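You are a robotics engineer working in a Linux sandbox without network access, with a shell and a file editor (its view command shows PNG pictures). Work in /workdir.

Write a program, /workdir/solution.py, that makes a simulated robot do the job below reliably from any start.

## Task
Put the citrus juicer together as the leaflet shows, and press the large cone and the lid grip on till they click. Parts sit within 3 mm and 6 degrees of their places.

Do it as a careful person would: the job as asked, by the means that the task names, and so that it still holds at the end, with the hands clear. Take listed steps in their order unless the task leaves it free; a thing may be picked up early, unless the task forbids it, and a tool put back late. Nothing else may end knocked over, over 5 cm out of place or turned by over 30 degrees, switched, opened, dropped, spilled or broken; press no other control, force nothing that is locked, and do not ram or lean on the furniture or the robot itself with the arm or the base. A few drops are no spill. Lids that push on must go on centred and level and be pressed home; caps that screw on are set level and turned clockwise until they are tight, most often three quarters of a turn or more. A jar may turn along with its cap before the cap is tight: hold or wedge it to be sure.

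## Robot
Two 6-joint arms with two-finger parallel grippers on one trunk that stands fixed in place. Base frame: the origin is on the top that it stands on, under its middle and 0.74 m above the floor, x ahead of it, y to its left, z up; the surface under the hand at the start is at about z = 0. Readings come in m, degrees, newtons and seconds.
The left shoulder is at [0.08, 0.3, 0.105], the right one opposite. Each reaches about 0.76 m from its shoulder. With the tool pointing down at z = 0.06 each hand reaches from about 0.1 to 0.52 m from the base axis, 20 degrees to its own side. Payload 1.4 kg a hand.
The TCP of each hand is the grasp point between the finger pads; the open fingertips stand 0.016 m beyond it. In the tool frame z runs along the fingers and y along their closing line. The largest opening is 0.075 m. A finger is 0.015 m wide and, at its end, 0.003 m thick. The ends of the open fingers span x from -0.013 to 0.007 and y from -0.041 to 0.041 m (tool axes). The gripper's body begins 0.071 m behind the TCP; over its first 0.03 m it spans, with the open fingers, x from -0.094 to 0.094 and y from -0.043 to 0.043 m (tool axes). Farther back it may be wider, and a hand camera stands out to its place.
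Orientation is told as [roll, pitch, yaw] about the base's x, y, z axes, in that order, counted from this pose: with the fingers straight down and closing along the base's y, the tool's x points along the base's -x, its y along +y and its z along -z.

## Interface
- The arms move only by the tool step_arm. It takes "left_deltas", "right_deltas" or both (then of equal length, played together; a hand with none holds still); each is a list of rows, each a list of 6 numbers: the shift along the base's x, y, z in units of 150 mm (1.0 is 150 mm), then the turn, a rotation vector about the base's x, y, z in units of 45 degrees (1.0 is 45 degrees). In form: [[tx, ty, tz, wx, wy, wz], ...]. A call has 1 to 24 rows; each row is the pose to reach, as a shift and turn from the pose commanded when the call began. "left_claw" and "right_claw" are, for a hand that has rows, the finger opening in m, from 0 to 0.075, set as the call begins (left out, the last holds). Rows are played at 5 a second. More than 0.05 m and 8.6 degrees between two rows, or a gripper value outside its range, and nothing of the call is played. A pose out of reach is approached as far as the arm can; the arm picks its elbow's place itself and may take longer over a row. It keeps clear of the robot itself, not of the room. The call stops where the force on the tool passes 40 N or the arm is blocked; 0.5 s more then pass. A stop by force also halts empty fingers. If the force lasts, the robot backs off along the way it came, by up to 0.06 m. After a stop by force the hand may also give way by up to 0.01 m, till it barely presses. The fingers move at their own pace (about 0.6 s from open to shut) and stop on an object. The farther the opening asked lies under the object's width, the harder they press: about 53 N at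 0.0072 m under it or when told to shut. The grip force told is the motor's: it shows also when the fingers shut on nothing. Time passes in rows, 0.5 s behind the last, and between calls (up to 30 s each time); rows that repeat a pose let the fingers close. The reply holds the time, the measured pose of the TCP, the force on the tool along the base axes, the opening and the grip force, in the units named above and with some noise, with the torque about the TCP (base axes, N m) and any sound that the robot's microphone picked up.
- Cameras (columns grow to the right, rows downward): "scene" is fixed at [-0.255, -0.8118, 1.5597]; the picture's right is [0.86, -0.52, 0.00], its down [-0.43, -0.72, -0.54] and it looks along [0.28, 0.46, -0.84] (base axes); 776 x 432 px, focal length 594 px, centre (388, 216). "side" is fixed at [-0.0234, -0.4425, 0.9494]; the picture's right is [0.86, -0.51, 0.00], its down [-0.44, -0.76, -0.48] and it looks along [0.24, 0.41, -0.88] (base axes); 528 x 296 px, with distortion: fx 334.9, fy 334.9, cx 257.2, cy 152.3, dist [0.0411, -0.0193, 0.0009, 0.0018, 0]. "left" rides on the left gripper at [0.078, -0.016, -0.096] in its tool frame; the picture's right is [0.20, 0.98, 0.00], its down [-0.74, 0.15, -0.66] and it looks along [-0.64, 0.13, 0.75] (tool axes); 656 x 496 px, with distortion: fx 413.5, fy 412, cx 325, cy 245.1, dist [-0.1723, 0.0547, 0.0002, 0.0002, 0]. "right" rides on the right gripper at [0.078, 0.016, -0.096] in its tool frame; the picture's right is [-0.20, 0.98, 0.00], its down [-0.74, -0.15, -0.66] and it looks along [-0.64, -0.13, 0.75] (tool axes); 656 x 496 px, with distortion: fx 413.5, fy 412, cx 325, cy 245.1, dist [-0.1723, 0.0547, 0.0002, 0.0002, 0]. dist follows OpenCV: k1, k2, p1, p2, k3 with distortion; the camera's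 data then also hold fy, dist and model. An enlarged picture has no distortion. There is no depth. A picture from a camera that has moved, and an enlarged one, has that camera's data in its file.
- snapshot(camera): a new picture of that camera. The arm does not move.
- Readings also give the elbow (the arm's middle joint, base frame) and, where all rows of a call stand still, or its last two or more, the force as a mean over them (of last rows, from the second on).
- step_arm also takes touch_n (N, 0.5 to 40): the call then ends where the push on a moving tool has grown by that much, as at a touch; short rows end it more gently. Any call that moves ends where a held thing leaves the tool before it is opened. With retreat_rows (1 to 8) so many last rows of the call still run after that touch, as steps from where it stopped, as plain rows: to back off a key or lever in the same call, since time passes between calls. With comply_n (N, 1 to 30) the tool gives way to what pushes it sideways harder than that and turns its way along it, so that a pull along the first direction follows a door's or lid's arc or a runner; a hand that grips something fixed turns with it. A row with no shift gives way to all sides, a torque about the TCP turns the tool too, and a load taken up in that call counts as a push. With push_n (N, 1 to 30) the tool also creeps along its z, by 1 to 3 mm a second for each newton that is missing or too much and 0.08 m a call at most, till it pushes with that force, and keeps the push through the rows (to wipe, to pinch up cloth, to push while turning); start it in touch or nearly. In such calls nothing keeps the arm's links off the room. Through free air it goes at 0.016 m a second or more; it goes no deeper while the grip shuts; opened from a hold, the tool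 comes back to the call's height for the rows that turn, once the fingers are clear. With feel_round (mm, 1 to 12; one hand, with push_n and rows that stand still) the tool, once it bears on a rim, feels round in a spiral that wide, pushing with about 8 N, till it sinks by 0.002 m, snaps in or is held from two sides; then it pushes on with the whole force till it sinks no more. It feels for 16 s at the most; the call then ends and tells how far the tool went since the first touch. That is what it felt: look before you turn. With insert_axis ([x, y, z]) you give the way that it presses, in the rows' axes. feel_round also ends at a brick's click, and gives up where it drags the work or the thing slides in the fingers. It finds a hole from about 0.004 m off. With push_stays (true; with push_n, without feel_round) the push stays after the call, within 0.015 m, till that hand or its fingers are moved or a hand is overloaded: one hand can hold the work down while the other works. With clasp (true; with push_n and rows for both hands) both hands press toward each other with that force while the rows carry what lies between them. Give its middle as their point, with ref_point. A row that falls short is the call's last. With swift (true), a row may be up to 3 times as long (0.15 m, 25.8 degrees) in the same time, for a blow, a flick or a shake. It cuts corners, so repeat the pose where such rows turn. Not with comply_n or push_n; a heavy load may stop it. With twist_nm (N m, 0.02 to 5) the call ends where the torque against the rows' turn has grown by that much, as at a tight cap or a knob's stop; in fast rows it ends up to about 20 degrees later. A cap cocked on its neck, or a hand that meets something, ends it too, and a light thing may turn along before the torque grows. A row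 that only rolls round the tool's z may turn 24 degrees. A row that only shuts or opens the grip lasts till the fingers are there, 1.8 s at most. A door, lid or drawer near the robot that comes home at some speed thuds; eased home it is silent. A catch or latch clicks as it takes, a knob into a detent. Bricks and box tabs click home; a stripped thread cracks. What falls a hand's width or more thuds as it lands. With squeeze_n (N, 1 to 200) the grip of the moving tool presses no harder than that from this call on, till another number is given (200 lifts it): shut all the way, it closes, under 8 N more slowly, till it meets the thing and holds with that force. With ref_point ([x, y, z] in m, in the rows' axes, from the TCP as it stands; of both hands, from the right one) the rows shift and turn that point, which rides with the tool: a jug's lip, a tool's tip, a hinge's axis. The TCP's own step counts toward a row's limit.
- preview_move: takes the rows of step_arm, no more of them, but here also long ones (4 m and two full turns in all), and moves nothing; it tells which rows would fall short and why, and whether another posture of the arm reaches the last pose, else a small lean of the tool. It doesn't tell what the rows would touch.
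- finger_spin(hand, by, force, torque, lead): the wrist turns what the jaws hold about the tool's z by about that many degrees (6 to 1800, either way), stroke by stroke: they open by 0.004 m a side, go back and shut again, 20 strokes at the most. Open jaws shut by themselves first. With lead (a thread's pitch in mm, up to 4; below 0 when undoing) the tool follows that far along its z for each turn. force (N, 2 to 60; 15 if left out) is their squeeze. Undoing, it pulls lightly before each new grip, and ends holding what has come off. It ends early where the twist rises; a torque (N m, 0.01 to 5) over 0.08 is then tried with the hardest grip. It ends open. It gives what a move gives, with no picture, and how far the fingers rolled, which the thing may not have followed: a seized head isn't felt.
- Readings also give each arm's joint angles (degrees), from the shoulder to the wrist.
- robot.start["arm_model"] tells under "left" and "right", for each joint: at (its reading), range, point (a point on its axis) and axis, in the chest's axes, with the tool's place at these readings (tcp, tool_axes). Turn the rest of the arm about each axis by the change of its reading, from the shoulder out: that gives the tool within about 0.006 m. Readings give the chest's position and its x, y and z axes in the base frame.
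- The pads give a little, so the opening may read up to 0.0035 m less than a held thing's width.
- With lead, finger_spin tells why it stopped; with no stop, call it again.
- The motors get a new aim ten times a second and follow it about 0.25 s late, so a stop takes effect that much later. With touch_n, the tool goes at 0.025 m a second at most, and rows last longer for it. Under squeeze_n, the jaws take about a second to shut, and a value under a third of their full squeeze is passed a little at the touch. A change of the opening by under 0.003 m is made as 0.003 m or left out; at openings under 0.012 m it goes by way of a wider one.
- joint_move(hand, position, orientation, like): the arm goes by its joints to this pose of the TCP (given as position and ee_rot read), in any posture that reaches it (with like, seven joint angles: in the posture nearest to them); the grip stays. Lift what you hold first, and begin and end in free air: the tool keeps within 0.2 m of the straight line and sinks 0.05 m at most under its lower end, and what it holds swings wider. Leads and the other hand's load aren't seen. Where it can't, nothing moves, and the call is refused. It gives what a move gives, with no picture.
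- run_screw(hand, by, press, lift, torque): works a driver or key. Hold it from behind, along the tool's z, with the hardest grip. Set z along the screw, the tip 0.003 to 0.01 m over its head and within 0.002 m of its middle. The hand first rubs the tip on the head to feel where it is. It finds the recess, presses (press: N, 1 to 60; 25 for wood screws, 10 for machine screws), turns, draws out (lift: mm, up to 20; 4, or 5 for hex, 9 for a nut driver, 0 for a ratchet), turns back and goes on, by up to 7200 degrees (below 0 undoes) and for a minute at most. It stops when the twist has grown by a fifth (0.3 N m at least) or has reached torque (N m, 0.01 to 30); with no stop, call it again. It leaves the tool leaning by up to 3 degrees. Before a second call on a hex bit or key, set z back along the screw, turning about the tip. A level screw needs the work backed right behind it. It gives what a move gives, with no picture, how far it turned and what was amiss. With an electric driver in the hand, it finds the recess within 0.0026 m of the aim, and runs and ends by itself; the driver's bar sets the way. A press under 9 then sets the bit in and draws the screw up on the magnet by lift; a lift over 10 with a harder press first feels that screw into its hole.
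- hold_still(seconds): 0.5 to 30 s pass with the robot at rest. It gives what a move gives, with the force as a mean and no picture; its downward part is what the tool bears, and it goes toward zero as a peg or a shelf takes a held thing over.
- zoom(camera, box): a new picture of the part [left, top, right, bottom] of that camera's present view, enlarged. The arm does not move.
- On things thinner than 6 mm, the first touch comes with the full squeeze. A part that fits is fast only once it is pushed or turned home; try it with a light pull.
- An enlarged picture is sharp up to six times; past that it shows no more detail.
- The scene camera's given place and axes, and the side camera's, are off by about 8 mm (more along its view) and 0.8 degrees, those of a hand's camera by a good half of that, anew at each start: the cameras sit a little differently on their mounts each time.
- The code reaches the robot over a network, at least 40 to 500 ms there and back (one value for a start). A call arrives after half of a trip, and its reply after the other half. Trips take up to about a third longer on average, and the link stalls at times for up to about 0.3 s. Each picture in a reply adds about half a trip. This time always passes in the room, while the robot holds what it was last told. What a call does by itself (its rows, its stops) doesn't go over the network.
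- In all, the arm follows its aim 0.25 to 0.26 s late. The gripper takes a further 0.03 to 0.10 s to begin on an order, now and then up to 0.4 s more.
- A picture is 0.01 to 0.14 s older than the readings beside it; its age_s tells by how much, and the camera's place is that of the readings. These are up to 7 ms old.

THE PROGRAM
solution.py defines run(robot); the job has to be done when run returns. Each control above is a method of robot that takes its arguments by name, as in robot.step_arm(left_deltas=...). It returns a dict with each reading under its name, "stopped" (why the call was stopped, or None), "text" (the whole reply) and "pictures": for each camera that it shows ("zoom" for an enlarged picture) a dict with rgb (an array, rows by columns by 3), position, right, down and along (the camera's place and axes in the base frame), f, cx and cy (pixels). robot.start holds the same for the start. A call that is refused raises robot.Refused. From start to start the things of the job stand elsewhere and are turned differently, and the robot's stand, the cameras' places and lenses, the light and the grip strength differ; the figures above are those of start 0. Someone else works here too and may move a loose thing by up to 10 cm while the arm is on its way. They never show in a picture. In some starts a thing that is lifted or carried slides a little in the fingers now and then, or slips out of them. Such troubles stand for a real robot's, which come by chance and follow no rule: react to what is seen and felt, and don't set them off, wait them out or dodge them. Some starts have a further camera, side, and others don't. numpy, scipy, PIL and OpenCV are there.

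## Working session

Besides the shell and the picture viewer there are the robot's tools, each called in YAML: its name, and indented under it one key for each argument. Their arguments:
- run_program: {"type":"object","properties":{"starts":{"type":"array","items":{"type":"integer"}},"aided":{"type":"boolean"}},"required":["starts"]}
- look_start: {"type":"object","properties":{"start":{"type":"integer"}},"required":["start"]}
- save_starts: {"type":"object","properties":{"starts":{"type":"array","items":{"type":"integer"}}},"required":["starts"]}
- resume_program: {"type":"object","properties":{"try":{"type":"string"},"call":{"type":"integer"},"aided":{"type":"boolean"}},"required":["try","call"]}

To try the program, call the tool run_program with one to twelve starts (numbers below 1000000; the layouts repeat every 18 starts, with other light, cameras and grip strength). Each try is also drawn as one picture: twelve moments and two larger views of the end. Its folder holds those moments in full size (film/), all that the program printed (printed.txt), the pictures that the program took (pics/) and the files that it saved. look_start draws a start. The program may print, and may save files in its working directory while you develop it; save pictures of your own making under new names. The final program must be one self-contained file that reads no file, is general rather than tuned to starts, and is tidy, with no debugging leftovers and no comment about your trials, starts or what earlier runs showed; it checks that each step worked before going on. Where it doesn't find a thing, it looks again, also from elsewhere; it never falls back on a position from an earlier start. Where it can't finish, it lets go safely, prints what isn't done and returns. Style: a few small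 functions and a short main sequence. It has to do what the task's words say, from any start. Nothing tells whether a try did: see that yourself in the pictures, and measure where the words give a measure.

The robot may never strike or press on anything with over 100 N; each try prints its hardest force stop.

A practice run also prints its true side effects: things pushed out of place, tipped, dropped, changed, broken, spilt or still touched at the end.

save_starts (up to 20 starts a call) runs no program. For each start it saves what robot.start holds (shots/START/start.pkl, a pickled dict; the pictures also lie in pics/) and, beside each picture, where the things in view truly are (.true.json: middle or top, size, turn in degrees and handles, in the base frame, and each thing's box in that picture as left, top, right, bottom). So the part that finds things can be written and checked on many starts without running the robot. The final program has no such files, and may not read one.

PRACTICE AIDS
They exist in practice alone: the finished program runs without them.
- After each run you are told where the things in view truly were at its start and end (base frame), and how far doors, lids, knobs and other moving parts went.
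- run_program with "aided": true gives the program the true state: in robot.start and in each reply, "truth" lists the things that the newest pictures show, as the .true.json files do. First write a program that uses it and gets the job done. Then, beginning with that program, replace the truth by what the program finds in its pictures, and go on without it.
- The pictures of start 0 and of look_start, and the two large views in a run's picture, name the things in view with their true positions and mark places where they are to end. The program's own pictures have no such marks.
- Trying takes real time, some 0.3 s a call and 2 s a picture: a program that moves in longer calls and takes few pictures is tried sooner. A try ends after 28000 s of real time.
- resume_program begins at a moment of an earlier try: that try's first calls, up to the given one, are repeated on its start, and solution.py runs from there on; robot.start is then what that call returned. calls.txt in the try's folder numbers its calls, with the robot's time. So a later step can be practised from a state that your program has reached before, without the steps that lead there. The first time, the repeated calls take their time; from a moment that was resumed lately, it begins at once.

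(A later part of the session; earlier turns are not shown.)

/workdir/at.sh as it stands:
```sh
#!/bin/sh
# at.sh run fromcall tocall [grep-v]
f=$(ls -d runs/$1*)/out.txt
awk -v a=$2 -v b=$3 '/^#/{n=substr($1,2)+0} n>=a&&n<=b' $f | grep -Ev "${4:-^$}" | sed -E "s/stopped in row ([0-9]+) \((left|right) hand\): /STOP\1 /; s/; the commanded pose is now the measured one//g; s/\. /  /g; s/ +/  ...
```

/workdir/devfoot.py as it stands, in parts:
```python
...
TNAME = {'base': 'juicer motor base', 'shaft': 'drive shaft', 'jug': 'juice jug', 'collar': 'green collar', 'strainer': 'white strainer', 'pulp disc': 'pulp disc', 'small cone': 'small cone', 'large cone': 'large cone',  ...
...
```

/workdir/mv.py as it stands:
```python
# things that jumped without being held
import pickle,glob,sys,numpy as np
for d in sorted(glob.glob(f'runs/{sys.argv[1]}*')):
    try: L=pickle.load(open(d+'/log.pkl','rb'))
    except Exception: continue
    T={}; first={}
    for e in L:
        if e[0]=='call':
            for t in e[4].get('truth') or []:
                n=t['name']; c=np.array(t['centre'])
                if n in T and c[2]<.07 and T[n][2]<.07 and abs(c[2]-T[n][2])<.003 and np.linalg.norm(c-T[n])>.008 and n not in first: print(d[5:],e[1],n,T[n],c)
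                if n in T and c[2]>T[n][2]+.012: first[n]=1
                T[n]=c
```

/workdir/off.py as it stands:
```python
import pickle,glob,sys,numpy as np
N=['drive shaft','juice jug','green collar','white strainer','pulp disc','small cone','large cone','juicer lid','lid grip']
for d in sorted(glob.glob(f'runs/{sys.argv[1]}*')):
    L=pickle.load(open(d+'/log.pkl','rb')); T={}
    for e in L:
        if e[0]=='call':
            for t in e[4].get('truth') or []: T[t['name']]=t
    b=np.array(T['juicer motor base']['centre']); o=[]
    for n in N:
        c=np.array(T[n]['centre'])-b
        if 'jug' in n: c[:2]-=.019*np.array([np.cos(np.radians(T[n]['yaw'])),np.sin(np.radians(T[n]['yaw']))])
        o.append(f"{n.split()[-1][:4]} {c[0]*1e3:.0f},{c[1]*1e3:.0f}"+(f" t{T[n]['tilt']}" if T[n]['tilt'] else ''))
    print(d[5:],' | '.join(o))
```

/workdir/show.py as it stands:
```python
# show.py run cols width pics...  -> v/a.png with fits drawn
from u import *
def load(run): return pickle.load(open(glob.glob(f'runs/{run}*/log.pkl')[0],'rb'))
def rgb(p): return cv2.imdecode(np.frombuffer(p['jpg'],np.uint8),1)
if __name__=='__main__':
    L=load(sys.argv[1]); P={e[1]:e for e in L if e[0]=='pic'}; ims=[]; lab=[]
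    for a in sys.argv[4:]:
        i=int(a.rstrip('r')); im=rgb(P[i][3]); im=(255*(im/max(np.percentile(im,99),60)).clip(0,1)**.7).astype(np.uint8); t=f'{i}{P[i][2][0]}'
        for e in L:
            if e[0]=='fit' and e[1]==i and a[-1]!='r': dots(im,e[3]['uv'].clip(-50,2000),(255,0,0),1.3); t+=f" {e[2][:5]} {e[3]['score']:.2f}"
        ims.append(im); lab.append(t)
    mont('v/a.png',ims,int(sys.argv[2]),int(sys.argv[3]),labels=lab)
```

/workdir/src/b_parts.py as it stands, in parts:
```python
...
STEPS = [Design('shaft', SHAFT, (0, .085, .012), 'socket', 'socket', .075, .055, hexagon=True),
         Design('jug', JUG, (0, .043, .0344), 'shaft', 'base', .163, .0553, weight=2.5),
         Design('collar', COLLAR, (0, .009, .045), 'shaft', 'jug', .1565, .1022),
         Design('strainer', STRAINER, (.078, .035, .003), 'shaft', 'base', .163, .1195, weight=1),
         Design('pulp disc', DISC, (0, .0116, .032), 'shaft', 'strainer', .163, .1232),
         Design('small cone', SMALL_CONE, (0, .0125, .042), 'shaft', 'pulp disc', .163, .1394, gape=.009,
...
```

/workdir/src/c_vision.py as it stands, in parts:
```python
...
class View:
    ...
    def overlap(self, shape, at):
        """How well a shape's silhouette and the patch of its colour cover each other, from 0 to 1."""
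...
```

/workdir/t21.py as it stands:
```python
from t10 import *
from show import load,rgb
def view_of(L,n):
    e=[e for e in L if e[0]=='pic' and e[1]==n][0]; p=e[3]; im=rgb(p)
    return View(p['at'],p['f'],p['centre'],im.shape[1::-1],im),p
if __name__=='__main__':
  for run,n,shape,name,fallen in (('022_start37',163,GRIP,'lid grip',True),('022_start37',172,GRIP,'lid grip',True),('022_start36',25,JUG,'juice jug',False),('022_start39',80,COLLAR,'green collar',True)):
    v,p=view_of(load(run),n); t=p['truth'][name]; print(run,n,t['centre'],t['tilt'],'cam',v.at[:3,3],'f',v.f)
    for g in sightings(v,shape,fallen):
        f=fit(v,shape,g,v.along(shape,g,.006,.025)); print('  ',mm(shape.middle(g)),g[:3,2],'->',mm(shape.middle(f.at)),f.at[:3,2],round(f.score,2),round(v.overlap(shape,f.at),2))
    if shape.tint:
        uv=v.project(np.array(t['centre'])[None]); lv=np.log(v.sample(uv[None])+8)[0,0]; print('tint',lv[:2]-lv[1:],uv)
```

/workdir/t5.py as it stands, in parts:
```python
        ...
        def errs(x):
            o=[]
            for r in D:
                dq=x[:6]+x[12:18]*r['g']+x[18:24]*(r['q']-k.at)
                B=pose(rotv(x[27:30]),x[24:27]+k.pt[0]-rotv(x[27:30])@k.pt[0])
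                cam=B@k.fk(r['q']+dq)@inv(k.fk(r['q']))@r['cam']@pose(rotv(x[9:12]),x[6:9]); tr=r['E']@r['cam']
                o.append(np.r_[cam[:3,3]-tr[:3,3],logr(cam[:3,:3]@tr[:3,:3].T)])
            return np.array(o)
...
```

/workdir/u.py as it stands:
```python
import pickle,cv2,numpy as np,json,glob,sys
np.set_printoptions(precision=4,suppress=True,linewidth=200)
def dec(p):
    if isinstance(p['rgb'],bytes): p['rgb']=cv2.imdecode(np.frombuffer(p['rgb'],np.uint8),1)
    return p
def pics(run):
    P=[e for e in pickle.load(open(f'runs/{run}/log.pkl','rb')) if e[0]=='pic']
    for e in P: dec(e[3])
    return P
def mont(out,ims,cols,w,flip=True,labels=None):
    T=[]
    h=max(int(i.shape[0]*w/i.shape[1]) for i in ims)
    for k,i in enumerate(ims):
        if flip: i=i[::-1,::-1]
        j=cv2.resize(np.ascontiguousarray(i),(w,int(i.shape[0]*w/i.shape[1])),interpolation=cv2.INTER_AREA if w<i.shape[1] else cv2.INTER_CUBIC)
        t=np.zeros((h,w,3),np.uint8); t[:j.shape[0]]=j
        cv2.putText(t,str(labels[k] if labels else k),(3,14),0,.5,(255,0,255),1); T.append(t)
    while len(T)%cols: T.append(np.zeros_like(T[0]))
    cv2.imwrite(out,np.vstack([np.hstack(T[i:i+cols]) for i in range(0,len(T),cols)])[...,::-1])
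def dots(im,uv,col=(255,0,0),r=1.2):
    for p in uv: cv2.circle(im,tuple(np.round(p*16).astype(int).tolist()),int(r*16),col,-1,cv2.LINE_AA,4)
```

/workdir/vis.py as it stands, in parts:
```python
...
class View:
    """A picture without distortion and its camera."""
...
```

```bash
cd /workdir && python off.py 027 && python sm.py 027 | grep -E "^027|!" | cut -c1-330
```

```text
027_start115 shaf -1,0 t1 | jug -1,1 | coll -1,1 | stra -2,1 | disc -2,1 | cone -2,0 | cone -2,0 | lid -2,0 | grip -2,0
027_start118 shaf -1,0 t1 | jug -0,-1 | coll 0,0 | stra 0,0 | disc -1,0 | cone -1,1 | cone -1,1 | lid -1,-1 | grip -1,-1
027_start120 shaf 0,1 t1 | jug 0,1 | coll 0,1 | stra 0,1 | disc -1,1 | cone -1,0 | cone -1,0 | lid 0,1 | grip 0,1
027_start121 shaf 1,0 | jug 2,-1 | coll 1,-1 | stra 1,-1 | disc 1,-1 | cone 1,0 | cone 1,0 | lid 1,-1 | grip 1,-1
027_start123 shaf 0,0 t1 | jug -1,-0 | coll 0,-1 | stra 0,0 | disc -1,-1 | cone -1,0 | cone -1,0 | lid -1,0 | grip -1,0
027_start125 shaf -1,1 t1 | jug -1,0 | coll -1,1 | stra -1,1 | disc -1,2 | cone -2,2 | cone -2,2 | lid -2,0 | grip -2,0
027_start126 shaf -1,1 t2 | jug -1,-0 | coll -1,0 | stra -1,0 | disc -2,0 | cone -3,1 | cone -3,1 | lid -1,1 | grip -1,1
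027_start127 shaf 1,-1 t2 | jug 0,0 | coll 1,0 | stra 1,0 | disc 1,-1 | cone 1,-2 | cone 1,-2 | lid 1,-1 | grip 1,-1
027_start130 shaf 0,0 | jug 1,-0 | coll 1,0 | stra 1,0 | disc 1,0 | cone 0,0 | cone 0,0 | lid 0,0 | grip 0,0
027_start131 shaf -1,0 t1 | jug -1,0 | coll -1,0 | stra -1,0 | disc -1,0 | cone -2,1 | cone -2,1 | lid -1,0 | grip -1,0
027_start135 shaf 1,1 t1 | jug 1,-0 | coll 1,1 | stra 1,1 | disc 1,2 | cone 1,2 | cone 1,2 | lid 2,1 | grip 2,1
027_start142 shaf 0,0 | jug 1,-0 | coll 0,0 | stra 0,0 | disc 0,1 | cone 0,0 | cone 0,0 | lid 0,1 | grip 0,1
027_start115 #489 t946 | shaft l v 0.1 0.2 | jug l 0.2 v 1.2 0.8 | collar l v 0.4 0.5 | strainer r v 2.7 0.4 | pulp disc l v 0.5 0.4 | small cone l v 1.1 0.2 | large cone l 0.2 v P *snap#371 | lid r v 1.0 0.3 | lid grip r 0.3 v P *snap#470
027_start118 #547 t1094 | shaft l v 0.4 0.2 | jug l 0.6 v 1.2 1.6 | collar r v 0.7 0.4 | strainer r v 1.3 0.7 | pulp disc l v 1.0 0.1 | small cone l v 0.6 0.2 | large cone l 0.5 v P *snap#408 | lid r 
   !#431 the lid slipped out
027_start120 #544 t1106 | shaft l v 0.2 0.1 | jug l 0.0 v 0.8 0.3 | collar l v 0.5 0.2 | strainer r v 2.4 0.6 | pulp disc l v 0.4 0.4 | small cone r v~~ 0.4 0.5 | large cone l 0.1 v P *snap#426 | lid r v 0.6 0.7 | lid grip r 0.2 v P *snap#519
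027_start121 #521 t1021 | shaft l v 0.2 0.2 | jug l 0.2 v 0.5 0.6 | collar l v 0.2 0.4 | strainer r v 2.2 0.3 | pulp disc l v 0.5 0.2 | small cone l v~~~ 0.5 0.5 | large cone l 0.3 v P *snap#404 | lid r v 1.3 0.3 | lid grip r 0.2 v P *snap#505
027_start123 #499 t1040 | shaft l v 0.1 0.1 | jug l 0.3 v 1.1 2.2 | collar l v 0.5 0.7 | strainer r 
   !#203 the strainer is not where it was
027_start125 #526 t1071 | shaft l v 0.3 0.2 | jug l 0.4 v 0.8 1.0 | collar l v 0.2 0.2 | strainer r v 3.3 0.6 | pulp disc l v 1.4 0.3 | small cone l v 0.9 0.3 | large cone l 0.6 v P *snap#415 | lid r v 2.5 2.3 | lid grip r 1.4 v P *snap#511
027_start126 #523 t1185 | shaft l v 0.2 0.4 | jug l 0.4 v 1.4 0.8 | collar l v 0.7 0.3 | strainer r v 1.5 0.4 | pulp disc l v 0.3 0.2 | small cone l v 0.7 0.2 | large cone l 0.6 v P *snap#394 | lid r v 1.4 0.3 | lid grip r 0.4 v P *snap#501
027_start127 #555 t1132 | shaft r v 0.3 0.3 | jug l 0.8 v 1.0 1.2 | collar l v 0.4 0.2 | strainer r v 2.9 0.8 | pulp disc l v 1.2 0.6 | small cone r v~~ 1.0 0.5 | large cone l 0.4 v P *snap#406 | lid r v 1.3 0.3 | lid grip r REGRASP lay | lid grip r 0.6 v P *snap#534
027_start130 #497 t978 | shaft l v 0.8 0.1 | jug l 0.1 v 0.4 1.0 | collar l 
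   !#146 the collar is not where it was
027_start131 #602 t1636 | shaft r v 0.5 0.1 | jug l 0.1 v 1.9 0.5 | collar l v 0.6 0.4 | strainer r v 1.9 0.4 | pulp disc l v 1.1 0.3 | small cone l v 1.3 0.5 | large cone l 0.5 v P *snap#408 | lid r v 2.1 0.6 | lid grip r REGRASP lay *thud#483 
   !#483 the lid grip slipped out
027_start135 #643 t1402 | shaft l v 0.1 0.1 | jug l 0.2 v 1.1 0.8 | collar l v 0.4 0.4 | strainer r 
   !#243 the strainer slipped out
   !#362 the small cone is not where it was
027_start142 #604 t1416 | shaft l v 0.1 0.3 | jug l 0.2 v 0.4 0.6 | collar l v 0.0 0.1 | strainer r v 2.1 0.6 | pulp disc l v 0.5 0.5 | small cone l v~~~~~~~~~ 0.5 0.4 | large cone l 0.6 v P *snap#441 | lid l v 0.5 0.3 | lid grip r REGRASP 
   !#523 something keeps the fingers from the lid grip
   !#526 the lid grip is not where it was
```

```bash
cd /workdir && cat off2.py; for r in 023 024 025 026 027; do python off.py $r; done | python -c "
import sys,re,math,collections
c=collections.Counter()
for l in sys.stdin:
    m=[(math.hypot(int(a),int(b)),n) for n,a,b in re.findall(r'(\w+) (-?\d+),(-?\d+)',l)]
    if m: v,n=max(m); c[round(v,1)]+=1; 
    if m and 2.5<v<9: print(l.strip())
print(sorted(c.items()))"; python off2.py 027 126 125 | cut -c1-900; W=150 ./at.sh 027_start142 505 530
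```

```text
# off2.py RUN : true offsets of the stack from the base axis at each event
import pickle,glob,sys,re,numpy as np
N=['drive shaft','juice jug','white strainer','pulp disc','small cone','large cone','juicer lid']
for d in sorted(glob.glob(f'runs/{sys.argv[1]}*')):
    if len(sys.argv)>2 and d.split('start')[1] not in sys.argv[2:]: continue
    L=pickle.load(open(d+'/log.pkl','rb')); T={}; H={}
    for e in L:
        if e[0]=='call':
            for t in e[4].get('truth') or []: T[t['name']]=t
            H[e[1]]=dict(T)
    print(d[5:]); n=0; part=''; pend=None; last=None
    for l in open(d+'/out.txt'):
        if l.startswith('#'): n=int(l.split()[0][1:])
        if l.startswith('== plan'): part=' '.join(l.split(' tilt ')[0].split()[2:])
        if l.startswith(('== centre','== release','== press','== line_up')): pend=l.split()[1]
        if pend and l.startswith('   p'):
            T=H[min(n+1,max(H))]; b=np.array(T['juicer motor base']['centre']); o=[]
            for k in N:
                if k not in T: continue
                c=np.array(T[k]['centre'])-b
                if 'jug' in k: c[:2]-=.019*np.array([np.cos(np.radians(T[k]['yaw'])),np.sin(np.radians(T[k]['yaw']))])
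                if np.hypot(*c[:2])<.012: o.append(f"{k.split()[-1][:4]} {c[0]*1e3:.0f},{c[1]*1e3:.0f}")
            if pend!='line_up': print(f'  #{n} {part:16} {pend:8}',' | '.join(o))
            pend=None
023_start57 shaf -1,-1 t2 | jug -1,-0 | coll -1,-1 | stra -2,-1 | disc -2,-2 | cone -2,-3 | cone -2,-3 | lid -2,-1 | grip -2,-1
023_start61 shaf 1,1 t2 | jug 0,1 | coll 1,1 | stra 1,1 | disc 2,2 | cone 2,2 | cone 2,2 | lid 1,2 | grip 1,2
023_start67 shaf 1,-1 t1 | jug 1,-1 | coll 1,-1 | stra 2,-1 | disc 1,-1 | cone 1,-1 | cone 1,-1 | lid 3,-1 | grip 3,-1
024_start72 shaf 0,2 t2 | jug -0,1 | coll 0,1 | stra 0,2 | disc 0,2 | cone 0,3 | cone 0,3 | lid 0,1 | grip 0,1
024_start75 shaf -2,1 t1 | jug -1,-0 | coll -1,0 | stra -2,1 | disc -3,1 | cone -2,1 | cone -2,1 | lid -3,0 | grip -3,0
024_start77 shaf -2,-1 t2 | jug -1,-1 | coll -2,-1 | stra -2,-1 | disc -3,-1 | cone -3,-1 | cone -3,-1 | lid -3,-1 | grip -3,-1
025_start101 shaf -1,1 t1 | jug -1,1 | coll -1,1 | stra -1,2 | disc -2,2 | cone -2,2 | cone -2,2 | lid -1,1 | grip -1,1
026_start112 shaf 2,-1 t1 | jug 2,0 | coll 2,-1 | stra 2,-1 | disc 3,-1 | cone 2,-2 | cone 2,-2 | lid 2,-1 | grip 2,-1
026_start113 shaf -1,0 | jug -1,0 | coll -1,0 | stra -1,-1 | disc -2,0 | cone -1,-1 | cone -1,-1 | lid 2,-5 t3 | grip 3,-7 t3
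026_start124 shaf 1,0 t2 | jug 1,0 | coll 2,0 | stra 2,0 | disc 3,1 | cone 3,0 | cone 3,0 | lid 2,1 | grip 2,1
027_start125 shaf -1,1 t1 | jug -1,0 | coll -1,1 | stra -1,1 | disc -1,2 | cone -2,2 | cone -2,2 | lid -2,0 | grip -2,0
027_start126 shaf -1,1 t2 | jug -1,-0 | coll -1,0 | stra -1,0 | disc -2,0 | cone -3,1 | cone -3,1 | lid -1,1 | grip -1,1
[(1.0, 6), (1.4, 16), (2.0, 8), (2.2, 15), (2.8, 3), (3.0, 1), (3.2, 6), (3.6, 1), (7.6, 1), (48.1, 1), (202.3, 1), (476.6, 1)]
027_start125
  #103 shaft left       centre   shaf -1,0
  #110 shaft left       release  shaf -1,0
  #162 jug left         centre   shaf 0,0 | jug 0,0
  #170 jug left         release  shaf 0,0 | jug 0,0
  #205 collar left      centre   shaf 0,0 | jug 0,0
  #212 collar left      release  shaf 0,0 | jug 0,0
  #258 strainer right   centre   shaf 0,0 | jug -1,0 | stra -1,1
  #265 strainer right   release  shaf 0,0 | jug -1,0 | stra 0,1
  #309 pulp disc left   centre   shaf 0,0 | jug -1,0 | stra -1,1 | disc 0,-1
  #322 pulp disc left   release  shaf 0,0 | jug -1,0 | stra -1,1 | disc 0,0
  #363 small cone left  centre   shaf -1,0 | jug -1,0 | stra -1,1 | disc -1,1 | cone -2,1
  #370 small cone left  release  shaf -1,0 | jug -1,0 | stra -1,1 | disc -1,1 | cone -1,1
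  #416 large cone left  centre   shaf -1,1 | jug -1,0 | stra -1,1 | disc -1,2 | cone -2,2 | cone -2,2
  #421 large cone left  release  shaf -1,1 | jug -1,0 | stra -1,1 | disc -1,2 | cone -2,2 | cone -2,2
  #464 lid right        centre   shaf -1,1 | jug -1,0 | stra -1,1 | disc -1,2 | cone -2,2 | cone -2,2 | lid -2,0
  #471 lid right        release  shaf -1,1 | jug -1,0 | stra -1,1 | disc -1,2 | cone -2,2 | cone -2,2 | lid -2,0
  #512 lid grip right   centre   shaf -1,1 | jug -1,0 | stra -1,1 | disc -1,2 | cone -2,2 | cone -2,2 | lid -2,0
  #517 lid grip right   release  shaf -1,1 | jug -1,0 | stra -1,1 | disc -1,2 | cone -2,2 | cone -2,2 | lid -2,0
027_start126
  #91 shaft left       centre   shaf 0,0
  #98 shaft left       release  shaf 0,0
  #143 jug left         centre   shaf 0,0 | jug -1,-0
  #153 jug left         release  shaf 0,0 | jug -1,-0
  #195 collar left      centre   shaf -1,0 | jug -1,-0
  #203 collar left      release  shaf 0,0 | jug -1,-0
  #250 strainer right   centre   shaf 0,0 | jug -1,-0 | stra -1,0
  #258 strainer right   release  shaf 0,0 | jug -1,-0 | stra -1,0
  #296 pulp disc left   centre   shaf 0,0 | jug -1,-0 | stra -1,0 | disc -2,0
  #303 pulp disc left   release  shaf 0,0 | jug -1,-0 | stra -1,0 | disc -2,0
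  #340 small cone left  centre   shaf -1,0 | jug -1,-0 | stra -1,0 | disc -2,0 | cone -3,0
  #348 small cone left  release  shaf -1,0 | jug -1,-0 | stra -1,0 | disc -2,0 | cone -2,0
  #395 large cone left  centre   shaf -2,0 | jug -1,-0 | stra -2,0 | disc -3,0 | cone -3,1 | cone -3,1
  #406 large cone left  release  shaf -1,1 | jug -1,-0 | stra -2,0 | disc -3,0 | cone -3,1 | cone -3,1
  #449 lid right        centre   shaf -1,1 | jug -1,-0 | stra -2,0 | disc -3,0 | cone -3,1 | cone -3,1 | lid -1,0
  #456 lid right        release  shaf -1,1 | jug -1,-0 | stra -2,0 | disc -3,0 | cone -3,1 | cone -3,1 | lid -1,0
  #502 lid grip right   centre   shaf -1,1 | jug -1,-0 | stra -1,0 | disc -3,0 | cone -3,1 | cone -3,1 | lid -1,1
  #513 lid grip right   release  shaf -1,1 | jug -1,-0 | stra -1,0 | disc -2,0 | cone -3,1 | cone -3,1 | lid -1,1
#506 t1179 r n20 [655.6 -0.6 105.8] F [-3 1 11] w 52.1 
 p198 r lid grip: ok 0.47 inn [-4.3 8.2 4.3] 2.9 err [175.1 293.1 -6.8] tilt 63.7/0
#508 t1184 r n17 [655.2 1.4 104.2] F [-7 0 10] w 51.8 
#509 t1188 r n17 [655.3 1.6 104.2] F [-10 -3 7] w 52.1 
#510 t1193 r n17 [655.4 1.7 104.4] F [-12 -4 6] w 51.8 
#511 t1197 r n17 [655.6 1.6 104.4] F [-12 -4 5] w 51.8 
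#512 t1201 r n17 [655.5 1.6 104.4] F [-11 -4 5] w 51.8 
#513 t1205 r n17 [655.2 1.4 104.4] F [-6 -1 9] w 52.1 
 p199 r lid grip: ok 0.46 inn [-3.8 1.7 1.2] 0.6 err [175 291.4 -6.9] tilt 63.8/0
#515 t1210 r n16 [656.2 2.8 103.7] F [-15 -3 12] w 52.1 
 p200 r lid grip: NO 0.34 inn [-0.4 0.8 0.9] 0.1 err [175 291.4 -6.9] tilt 63.8/0
#517 t1216 r n24 [656.1 2.7 103.4] F [-15 -4 14] w 51.8 
#518 t1222 r n24 [656.1 2.7 103.5] F [-13 -3 12] w 52.1 
#519 t1228 r n24 [656.3 2.6 103.3] F [-16 -5 12] w 52.1 
#520 t1233 r n24 [656.2 2.7 103.3] F [-16 -4 13] w 52.1 
#521 t1239 r n24 [656.1 2.5 103.1] F [-12 -2 14] w 52.1 
#522 t1244 r n24 [656.2 2.4 103] F [-17 -6 13] w 52.1 
#523 t1248 r n13 [656.3 3.7 146.1] F [-5 -3 -3] w 52.1 
!! SETBACK something keeps the fingers from the lid grip
== seek 
== examine lid grip
#524 t1252 r n13 [621.4 -41.2 115.8] F [6 4 1] w 52.1 
#525 t1256 r n13 [564.1 -55.7 106.9] F [1 1 -1] w 52.1 
#526 t1258 r n6 [564.1 -55.5 106.7] F [0 -1 -1] w 74.9 
 detect right lid grip True False
 detect right lid grip False False
!! SETBACK the lid grip is not where it was
== seek 
 detect left lid grip False False
 detect right lid grip False False
```

```bash
cd /workdir && grep -n "lid grip" runs/027_start142/out.txt | head -14 | cut -c1-170; W=150 ./at.sh 027_start142 494 506; W=150 ./at.sh 027_start142 527 540 | head -30; python show.py 027_start142 3 420 196 197 198
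```

```text
23:   detect scene lid grip False False
35:   p9 r lid grip: ok 0.77 n133 inn [0. 0. 0.] 0.0 sd 100.4 err [199.8 262.6 -14.2] tilt 69.9/0
36:   detect right lid grip False 0.77
87:   p24 r lid grip: ok 0.40 n54 inn [25.2 -1.2 10.4] 4.8 sd 9.2 err [178.6 280.1 -10.3] tilt 72.2/0
106:   p34 r lid grip: ok 0.59 n159 inn [ 20.4  -6.3 -15.1] 3.2 sd 12.8 err [162.  300.7  -8. ] tilt 73.8/0
115:   p39 l lid grip: NO 0.37 n103 inn [-30.5 -12.2 -16.1] 1.5 sd 11.2 err [162.2 300.   -7.9] tilt 73.8/0
806:== examine  lid grip
811:   p197 r lid grip: ok 0.66 n136 inn [0. 0. 0.] 0.0 sd 100.1 err [175.8 298.3 -13.8] tilt 62.7/0
812:   detect right lid grip True 0.66
813:== plan lid grip right tilt 50.5 to (array([244.4, -78.2,   8. ]), array([0., 0., 1.]))
814:== pick right lid grip 
816:   p198 r lid grip: ok 0.47 n69 inn [-4.3  8.2  4.3] 2.9 sd 3.0 err [175.1 293.1  -6.8] tilt 63.7/0
823:   p199 r lid grip: ok 0.46 n50 inn [-3.8  1.7  1.2] 0.6 sd 1.8 err [175.  291.4  -6.9] tilt 63.8/0
825:   p200 r lid grip: NO 0.34 n25 inn [-0.4  0.8  0.9] 0.1 sd 1.6 err [175.  291.4  -6.9] tilt 63.8/0
#495 t1120 l n6 [394.3 94 234.4] F [-2 1 -4] w 12.5 load [1.8 1 151.7] [-0.3 0.4] 
== release left base
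#496 t1121 l n2 [393.7 94 234.1] F [-1 1 -2] w 12.5 load [1.1 1.2 151.3] [-0.3 0.2] 
#497 t1124 l n6 [393.4 94 233.9] F [1 0 1] w 24.8 
#498 t1127 l n13 [395 93.1 296.8] F [0 1 -3] w 24.8 
 p195 l large cone: NO 0.00 inn [0 0 0.] 0.0 err [14.6 -6.8 -1.2] tilt 0.3/0 true [0 0 142.3]
 p195 l strainer: NO 0.32 inn [2.9 -0.2 -0.4] 0.7 err [14.9 -6.8 -1.2] tilt 0.0/0 true [0 0 119.5]
 p195 l lid: ok 0.46 inn [-0.7 -0.8 0.5] 0.4 err [13.9 -7.5 -1.8] tilt 0.6/0 true [0 1 152.5]
 p196 r large cone: ok 0.52 inn [-0.1 -0.2 1.6] 0.3 err [14.7 -6.7 -1.2] tilt 0.3/0 true [0 0 142.3]
 p196 r strainer: ok 0.56 inn [-0 -0.1 -0.1] 0.1 err [14.9 -6.8 -1.2] tilt 0.0/0 true [0 0 119.5]
 p196 r lid: ok 0.47 inn [-0.6 0.8 -0.4] 0.6 err [14.3 -8 -1.2] tilt 0.3/0 true [0 1 152.5]
 misfit lid 0.3 [-0.5 -0.2 -1.1] [-0.3 0.3]
== seek 
== examine lid grip
#501 t1134 l n21 [311.4 380.7 306.1] F [-2 0 -3] w 24.8 
#502 t1136 l n6 [311.5 380.6 306.1] F [1 0 0] w 74.6 
#503 t1141 r n14 [433.2 -109.8 246.6] F [-3 0 -3] w 74.9 
#504 t1144 r n13 [551.4 -49.7 120.5] F [-5 -2 -1] w 74.9 
 p197 r lid grip: ok 0.66 inn [0 0 0.] 0.0 err [175.8 298.3 -13.8] tilt 62.7/0
 detect right lid grip True 0.66
== plan lid grip right tilt 50.5 to (array([244.4, -78.2, 8]), array([0., 0., 1.]))
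== pick right lid grip 
#506 t1179 r n20 [655.6 -0.6 105.8] F [-3 1 11] w 52.1 
 p198 r lid grip: ok 0.47 inn [-4.3 8.2 4.3] 2.9 err [175.1 293.1 -6.8] tilt 63.7/0
#531 t1264 r n14 [478.2 -86.1 223.3] F [0 1 1] w 74.9 
 detect right lid grip False False
#533 t1269 r n14 [398.7 -315.2 291.4] F [4 0 4] w 74.9 
#534 t1272 r n13 [295.2 -394.7 299.8] F [-3 1 -3] w 74.9 
 detect scene lid grip False False
#539 t1278 r n14 [258.3 -210.4 247] F [1 0 2] w 74.9 
#540 t1282 r n14 [170.7 -146.5 213] F [-1 0 -1] w 74.9 
 p210 r base: ok 0.57 inn [-4.6 -0.2 0.7] 1.4 err [13.4 -7.7 -0.1] tilt 0.0/0 true [0 0 0.]
 detect right lid grip False False
 p211 s lid grip: ok 0.89 inn [0 0 0.] 0.0 err [18.7 -4.8 -17.5] tilt 3.1/0
 detect scene lid grip False 0.89
== examine lid grip
```

View /workdir/v/a.png

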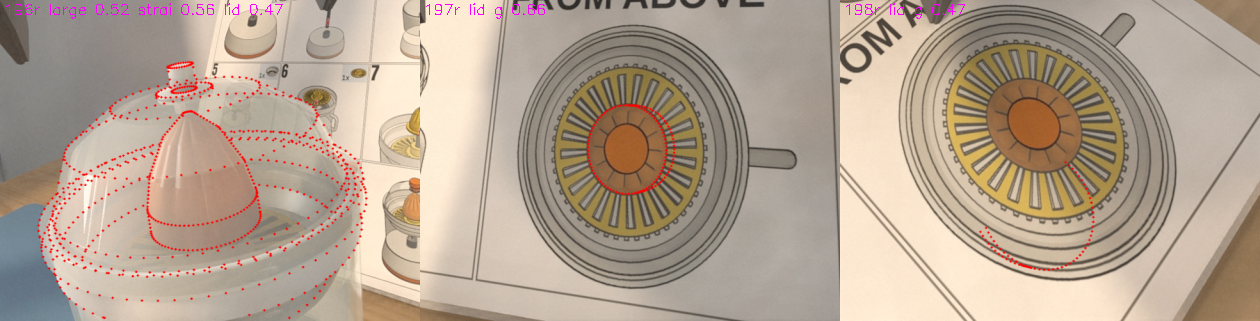

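```bash
cd /workdir && cat > t41.py <<'E'
from t21 import *
from scipy.spatial.transform import Rotation as Ro
SH={d.name:d.shape for d in STEPS}
far=[];ov=[];errs=[];leaf=set()
for d in sorted(glob.glob('runs/02[3-7]*')):
    L=load(d[5:]); P={e[1]:e for e in L if e[0]=='pic'}; st=L[0][1]; mx={}
    cmd={s:np.array(st[s+'_position']) for s in('left','right')}; prev=None
    for e in L:
        if e[0]=='call':
            for t in e[4].get('truth') or []:
                if t['name'] in TNAME.values() and t['centre'][2]<.07 and t['centre'][0]>mx.get(t['name'],[0])[0]: mx[t['name']]=t['centre']
                if 'leaflet' in t['name']: leaf.add((t['centre'][0],tuple(t['size'])))
            if e[2]=='step_arm':
                s='left' if 'left_deltas' in e[3] else 'right'; rows=np.array(e[3][s+'_deltas']); cmd[s]=cmd[s]+rows[-1,:3]*.15
                if e[4]['stopped']: cmd[s]=np.array(e[4][s+'_position'])
                if len(rows)>5 and abs(rows[-2]-rows[-3]).max()<1e-9: errs.append((norm(cmd[s]-e[4][s+'_position']),d[5:],e[1]))
        if e[0]=='fit' and d>'runs/026' and e[2] in SH and SH[e[2]].tint and e[3]['carrier'] is None and e[3]['score']>.8*SH[e[2]].sure and P[e[1]][2]!='scene':
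            p=P[e[1]][3]; im=rgb(p); v=View(e[3]['cam'],p['f'],p['centre'],im.shape[1::-1],im); ov.append((round(v.overlap(SH[e[2]],e[3]['at']),2),d[5:],e[1],e[2],round(e[3]['score'],2)))
    far+=[(c[0],c[1],n,d[5:]) for n,c in mx.items()]
print(sorted(far)[::-1][:14]); print(sorted(leaf)[:4]); print(len(ov),sorted(ov)[:22]); errs.sort(); print(len(errs),[round(errs[int(len(errs)*q)][0]*1e3) for q in(.5,.9,.99,.999)],[(round(a*1e3),b[2:],c) for a,b,c in errs[-30:]])
E
python t41.py
```

```text
[(0.627, 0.302, 'large cone', '023_start59'), (0.562, -0.282, 'lid grip', '027_start135'), (0.562, -0.282, 'lid grip', '026_start117'), (0.562, -0.282, 'lid grip', '025_start99'), (0.562, -0.282, 'lid grip', '024_start81'), (0.562, -0.282, 'lid grip', '023_start63'), (0.558, 0.294, 'large cone', '027_start131'), (0.558, 0.294, 'large cone', '026_start113'), (0.558, 0.294, 'large cone', '025_start95'), (0.558, 0.294, 'large cone', '024_start77'), (0.555, -0.381, 'lid grip', '026_start112'), (0.554, -0.381, 'lid grip', '027_start130'), (0.554, -0.381, 'lid grip', '025_start94'), (0.554, -0.381, 'lid grip', '024_start76')]
[(0.612, (0.42, 0.193, 0.265)), (0.652, (0.42, 0.193, 0.265)), (0.653, (0.42, 0.193, 0.265)), (0.654, (0.42, 0.193, 0.265))]
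826 [(np.float64(0.0), '027_start123', 21, 'lid grip', np.float64(0.41)), (np.float64(0.0), '027_start130', 14, 'lid grip', np.float64(0.58)), (np.float64(0.0), '027_start142', 24, 'lid grip', np.float64(0.4)), (np.float64(0.01), '027_start142', 198, 'lid grip', np.float64(0.47)), (np.float64(0.02), '027_start142', 199, 'lid grip', np.float64(0.46)), (np.float64(0.22), '027_start130', 16, 'lid grip', np.float64(0.51)), (np.float64(0.32), '026_start119', 21, 'lid grip', np.float64(0.43)), (np.float64(0.33), '027_start142', 34, 'lid grip', np.float64(0.59)), (np.float64(0.41), '027_start135', 125, 'pulp disc', np.float64(0.87)), (np.float64(0.41), '027_start142', 197, 'lid grip', np.float64(0.66)), (np.float64(0.43), '027_start135', 41, 'small cone', np.float64(0.59)), (np.float64(0.44), '027_start115', 14, 'lid grip', np.float64(0.59)), (np.float64(0.46), '027_start125', 21, 'lid grip', np.float64(0.64)), (np.float64(0.46), '027_start135', 159, 'small cone', np.float64(0.76)), (np.float64(0.47), '026_start116', 21, 'lid grip', np.float64(0.45)), (np.float64(0.48), '027_start125', 36, 'lid grip', np.float64(0.67)), (np.float64(0.48), '027_start135', 157, 'small cone', np.float64(0.7)), (np.float64(0.48), '027_start142', 9, 'lid grip', np.float64(0.77)), (np.float64(0.51), '027_start118', 29, 'lid grip', np.float64(0.49)), (np.float64(0.52), '026_start119', 110, 'pulp disc', np.float64(0.89)), (np.float64(0.54), '026_start114', 14, 'lid grip', np.float64(0.5)), (np.float64(0.55), '027_start127', 14, 'large cone', np.float64(0.92))]
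17123 [2, 10, 17, 24] [(20, '7_start121', 123), (20, '4_start80', 234), (20, '7_start118', 146), (20, '3_start64', 138), (20, '4_start80', 239), (20, '6_start116', 132), (21, '7_start118', 131), (21, '3_start64', 151), (21, '4_start80', 163), (21, '5_start98', 114), (22, '6_start116', 123), (24, '4_start80', 110), (24, '4_start80', 111), (25, '6_start116', 124), (25, '4_start80', 227), (25, '4_start80', 109), (47, '7_start142', 506), (52, '7_start142', 508), (52, '7_start142', 509), (52, '7_start142', 513), (52, '7_start142', 512), (52, '7_start142', 510), (52, '7_start142', 511), (76, '7_start142', 515), (80, '7_start142', 522), (80, '7_start142', 521), (80, '7_start142', 520), (80, '7_start142', 519), (80, '7_start142', 517), (80, '7_start142', 518)]
```

```bash
cd /workdir && W=135 ./at.sh 027_start126 292 303 | head -34; echo; W=135 ./at.sh 027_start126 394 407 | head -32
```

```text
#292 t693 l n6 [389.8 7.6 190.1] F [1 -1 2] w 31.2 load [-1.3 0.7 167] [-0.5 -0] 
== lower left 
#293 t696 l n10 [391.1 7 182.4] F [0 1 1] w 31.2 load [-0.3 0.4 159.3] [0.4 -0.7] 
#294 t699 l n9 [391 6.3 167.4] F [1 -2 0] w 31.2 load [-0.4 -0.5 144.3] [0.3 -0.2] 
#295 t702 l n9 [390.4 6.8 152.2] F [1 -1 1] w 31.2 load [-0.9 -0 129.1] [0.2 -0.2] 
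#296 t704 l n8 [390.7 7.5 146.3] F [3 -1 3] w 31.2 load [-0.6 0.7 123.2] [-0.1 0.1] 
 p116 l strainer: ok 0.73 inn [0.1 0.2 -0.1] 0.0 err [-3.5 4.7 -0.2] tilt 0.3/0 true [-1 0 119.5]
 p116 l pulp disc: ok 0.72 inn [0.1 0.2 0.6] 0.1 err [-3.3 4.8 -0] tilt 0.3/0 true [-2 0 123.2]
 p117 r strainer: ok 0.67 inn [0.3 -0.3 0.7] 0.1 err [-3.5 4.7 -0.2] tilt 0.3/0 true [-1 0 119.5]
 p117 r pulp disc: ok 0.74 inn [-0.5 -0.2 0.1] 0.3 err [-3 4.6 -0.3] tilt 0.4/0 true [-2 0 123.2]
 misfit pulp disc 0.3 [-0.4 0.2 0] [0.2 0.1]
== centre left
 p118 l strainer: ok 0.73 inn [-0 0 0.1] 0.0 err [-3.5 4.7 -0.2] tilt 0.3/0 true [-1 0 119.5]
 p118 l pulp disc: ok 0.74 inn [0 0 0.2] 0.1 err [-2.9 4.5 -0.3] tilt 0.4/0 true [-2 0 123.2]
 p119 r strainer: ok 0.67 inn [0.1 -0.2 0.8] 0.1 err [-3.5 4.7 -0.2] tilt 0.3/0 true [-1 0 119.5]
 p119 r pulp disc: ok 0.75 inn [0 -0 -0.1] 0.2 err [-2.9 4.5 -0.3] tilt 0.4/0 true [-2 0 123.2]
== release left base
#301 t708 l n2 [390.5 7.2 146] F [0 -1 1] w 31.2 load [-0.2 0.1 122.9] [-0.1 0.3] 
#302 t710 l n6 [390.3 7.1 146] F [1 0 -1] w 52.2 
#303 t714 l n13 [390.4 6.7 202.8] F [0 0 0] w 52.2 
 p120 l strainer: ok 0.74 inn [-0.8 -0.6 -0.3] 0.0 err [-3.6 4.7 -0.2] tilt 0.3/0 true [-1 0 119.5]
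 p120 l pulp disc: ok 0.88 inn [-0.6 0.1 -0.6] 0.3 err [-3.2 4.8 -0.4] tilt 0.2/0 true [-2 0 123.2]
 p121 r strainer: ok 0.68 inn [0 -0.3 0.8] 0.0 err [-3.5 4.8 -0.2] tilt 0.3/0 true [-1 0 119.5]
 p121 r pulp disc: ok 0.77 inn [-0.3 -0.2 0.2] 0.3 err [-3 4.7 -0.6] tilt 0.3/0 true [-2 0 123.2]
 misfit pulp disc 0.2 [-0.3 0.3 -0.3] [0.2 -0]
== seek 
== examine small cone

#394 t908 l n3 [389.5 10.3 156.9] F [2 -1 17] w 56.8 load [-1.8 3.5 137.5] [0.3 -0.7] ['heard: snap']
#395 t910 l n6 [391.2 8.1 160.9] F [0 0 0] w 56.8 load [0.1 1 141.7] [-0.3 0.1] 
== centre left
 p154 l strainer: ok 0.72 inn [1.5 0 -0.4] 0.2 err [-2.4 4.9 -0.3] tilt 0.4/0 true [-2 0 119.5]
 p154 l large cone: ok 0.73 inn [0.1 -0.1 0.3] 0.4 err [-2.4 4 -0.3] tilt 0.3/0 true [-3 1 142.3]
 p155 r strainer: ok 0.76 inn [-0.7 0.2 -0.2] 0.1 err [-2.4 4.9 -0.3] tilt 0.3/0 true [-2 0 119.5]
 p155 r large cone: ok 0.70 inn [0.7 -0.1 0.8] 0.3 err [-2.7 4.4 -0.1] tilt 0.3/0 true [-3 1 142.3]
#398 t913 l n6 [390.2 7 161.5] F [0 0 -1] w 56.8 load [-1 0.1 142.3] [-0.2 0.3] 
#399 t915 l n6 [390.3 7.1 161.5] F [-1 0 -1] w 56.8 load [-0.9 0.2 142.3] [-0.2 0.3] 
#400 t917 l n6 [390.2 7 161.5] F [0 -1 1] w 56.8 load [-1 0.1 142.3] [-0.2 0.3] 
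#401 t919 l n6 [390.3 7.1 161.5] F [0 -1 -1] w 56.8 load [-0.9 0.2 142.3] [-0.2 0.3] 
#402 t921 l n6 [390 6.8 161.2] F [1 0 0] w 56.8 load [-1.2 -0.1 142] [-0.2 0.2] 
#403 t924 l n6 [390.3 7 161.2] F [1 -1 2] w 56.8 load [-0.8 0.1 142] [-0.4 0.2] 
== release left base
#404 t925 l n2 [390.2 7.1 161.1] F [1 0 1] w 56.8 load [-1 0.2 141.9] [-0.3 0.2] 
#405 t927 l n6 [390.2 7.1 161.1] F [1 -1 1] w 74.6 
#406 t931 l n15 [390.9 6.9 237.1] F [-2 2 -2] w 74.6 
 p156 l small cone: NO 0.00 inn [0 0 0.] 0.0 err [-1.9 4.3 -0.4] tilt 0.2/0 true [-3 1 139.6]
 p156 l large cone: ok 0.61 inn [-0.9 -1.2 0] 0.8 err [-2.8 4.2 -1.3] tilt 0.9/0 true [-3 1 142.3]
 p157 r small cone: NO 0.00 inn [0 0 0.] 0.0 err [-1.9 4.3 -0.4] tilt 0.2/0 true [-3 1 139.6]
 p157 r large cone: ok 0.68 inn [-0.2 0.2 2.9] 0.5 err [-1.9 4.4 -0.7] tilt 0.7/0 true [-3 1 142.3]
== seek 
== examine lid
```

View /workdir/start0/pics/000_scene.png

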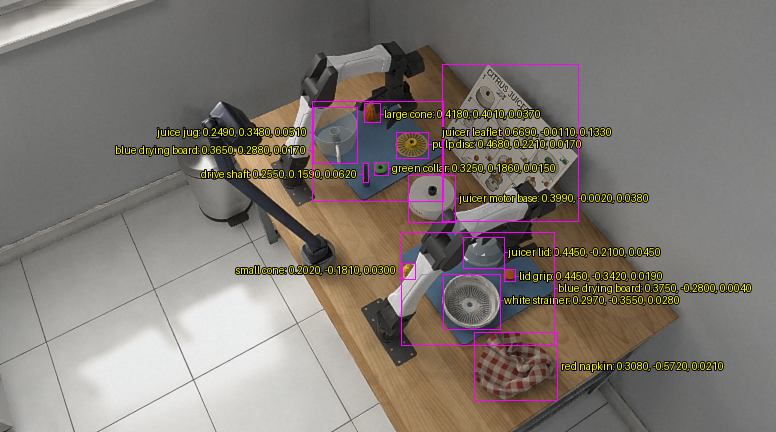

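```bash
cd /workdir && python mv.py 023_start59 2>&1 | head -5; for r in 023 024 025 026 027; do python mv.py $r; done | cut -c1-150 | head -40
```

```text
023_start55 3 juicer lid [ 0.44  -0.196  0.045] [ 0.458 -0.26   0.045]
023_start58 182 green collar [0.316 0.2   0.015] [0.332 0.289 0.015]
023_start63 3 white strainer [ 0.297 -0.305  0.028] [ 0.283 -0.247  0.028]
023_start64 3 juicer lid [ 0.445 -0.21   0.045] [ 0.465 -0.26   0.045]
023_start71 3 juicer lid [ 0.445 -0.21   0.045] [ 0.381 -0.195  0.045]
024_start75 387 juicer lid [ 0.379 -0.268  0.045] [ 0.314 -0.257  0.045]
024_start77 3 juicer lid [ 0.432 -0.19   0.045] [ 0.405 -0.203  0.045]
024_start80 325 white strainer [ 0.265 -0.452  0.028] [ 0.272 -0.446  0.028]
024_start86 438 lid grip [ 0.499 -0.174  0.019] [ 0.477 -0.119  0.019]
025_start52 356 small cone [ 0.232 -0.07   0.031] [ 0.275 -0.122  0.031]
026_start110 356 large cone [0.434 0.392 0.037] [0.395 0.305 0.037]
026_start111 3 juicer lid [ 0.379 -0.268  0.045] [ 0.316 -0.261  0.045]
026_start119 274 pulp disc [0.386 0.268 0.017] [0.359 0.32  0.017]
026_start124 36 juicer motor base [0.385 0.097 0.038] [0.462 0.145 0.038]
027_start123 203 white strainer [ 0.294 -0.362  0.028] [ 0.304 -0.313  0.028]
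027_start125 3 juicer lid [ 0.445 -0.21   0.045] [ 0.365 -0.228  0.045]
027_start130 146 green collar [0.316 0.2   0.015] [0.362 0.271 0.015]
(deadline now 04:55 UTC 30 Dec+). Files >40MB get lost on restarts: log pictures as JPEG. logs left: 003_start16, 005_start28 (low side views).
Design: watcher arm camera + holder camera both fit stack & held part; joint-space friction (deadband) compensation needed.
```

```bash
cd /workdir && cat > t42.py <<'E'
import re,glob,numpy as np,collections,sys
R=collections.defaultdict(list)
for d in sorted(glob.glob(sys.argv[1] if len(sys.argv)>1 else 'runs/02[3-7]*')):
    cur=None
    for l in open(d+'/out.txt'):
        if l.startswith('== centre'): cur={}; ok=[]
        elif cur is not None:
            m=re.match(r'\s+p\d+ (\w) ([a-z ]+): (ok|NO) .* err \[(.*?)\].*true \[(.*?)\]',l)
            if m: cur[m[2]]=np.array(m[4].split(),float),np.array(m[5].split(),float); ok.append(m[3]=='ok' and m[2]); last=m[2]
            elif not l.startswith('   '):
                for k in cur:
                    if k!=last: R[last,k].append(np.r_[(cur[last][0]-cur[k][0])[:2],cur[last][1][:2],ok.count(k)])
                cur=None
for k,v in R.items():
    v=np.array(v); print(k,len(v),'rel err mean',v[:,:2].mean(0).round(2),'sd',v[:,:2].std(0).round(2),'max',np.hypot(*v[:,:2].T).max().round(1),'| true mean',v[:,2:4].mean(0).round(2),'sd',v[:,2:4].std(0).round(2),'views',v[:,4].mean().round(1))
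E
python t42.py
```

```text
('shaft', 'base') 48 rel err mean [-0.01  0.11] sd [0.5  0.45] max 1.4 | true mean [-0.04 -0.06] sd [0.45 0.52] views 2.0
('jug', 'base') 48 rel err mean [0.34 0.65] sd [0.71 0.53] max 2.1 | true mean [-0.01 -0.13] sd [0.71 0.53] views 2.0
('collar', 'base') 48 rel err mean [0.75 0.27] sd [0.54 0.51] max 2.6 | true mean [-0.44 -0.1 ] sd [0.91 0.55] views 1.9
('strainer', 'base') 48 rel err mean [0.68 0.05] sd [0.73 0.69] max 2.4 | true mean [-0.35 -0.04] sd [0.78 0.71] views 1.7
('pulp disc', 'strainer') 48 rel err mean [ 0.09 -0.03] sd [0.44 0.38] max 1.1 | true mean [-0.15  0.  ] sd [1.12 0.74] views 2.0
('small cone', 'strainer') 48 rel err mean [0.77 0.08] sd [0.7  0.47] max 3.9 | true mean [-0.75 -0.23] sd [1.28 0.94] views 2.0
('large cone', 'strainer') 48 rel err mean [ 0.37 -0.02] sd [0.49 0.41] max 1.4 | true mean [-0.65  0.4 ] sd [1.49 1.09] views 2.0
('lid', 'strainer') 47 rel err mean [0.07 0.05] sd [0.47 0.41] max 1.2 | true mean [-0.34 -0.19] sd [1.26 1.  ] views 1.8
('lid grip', 'strainer') 47 rel err mean [0.26 0.07] sd [0.8  0.55] max 3.2 | true mean [-0.26 -0.28] sd [1.33 1.5 ] views 1.7
```

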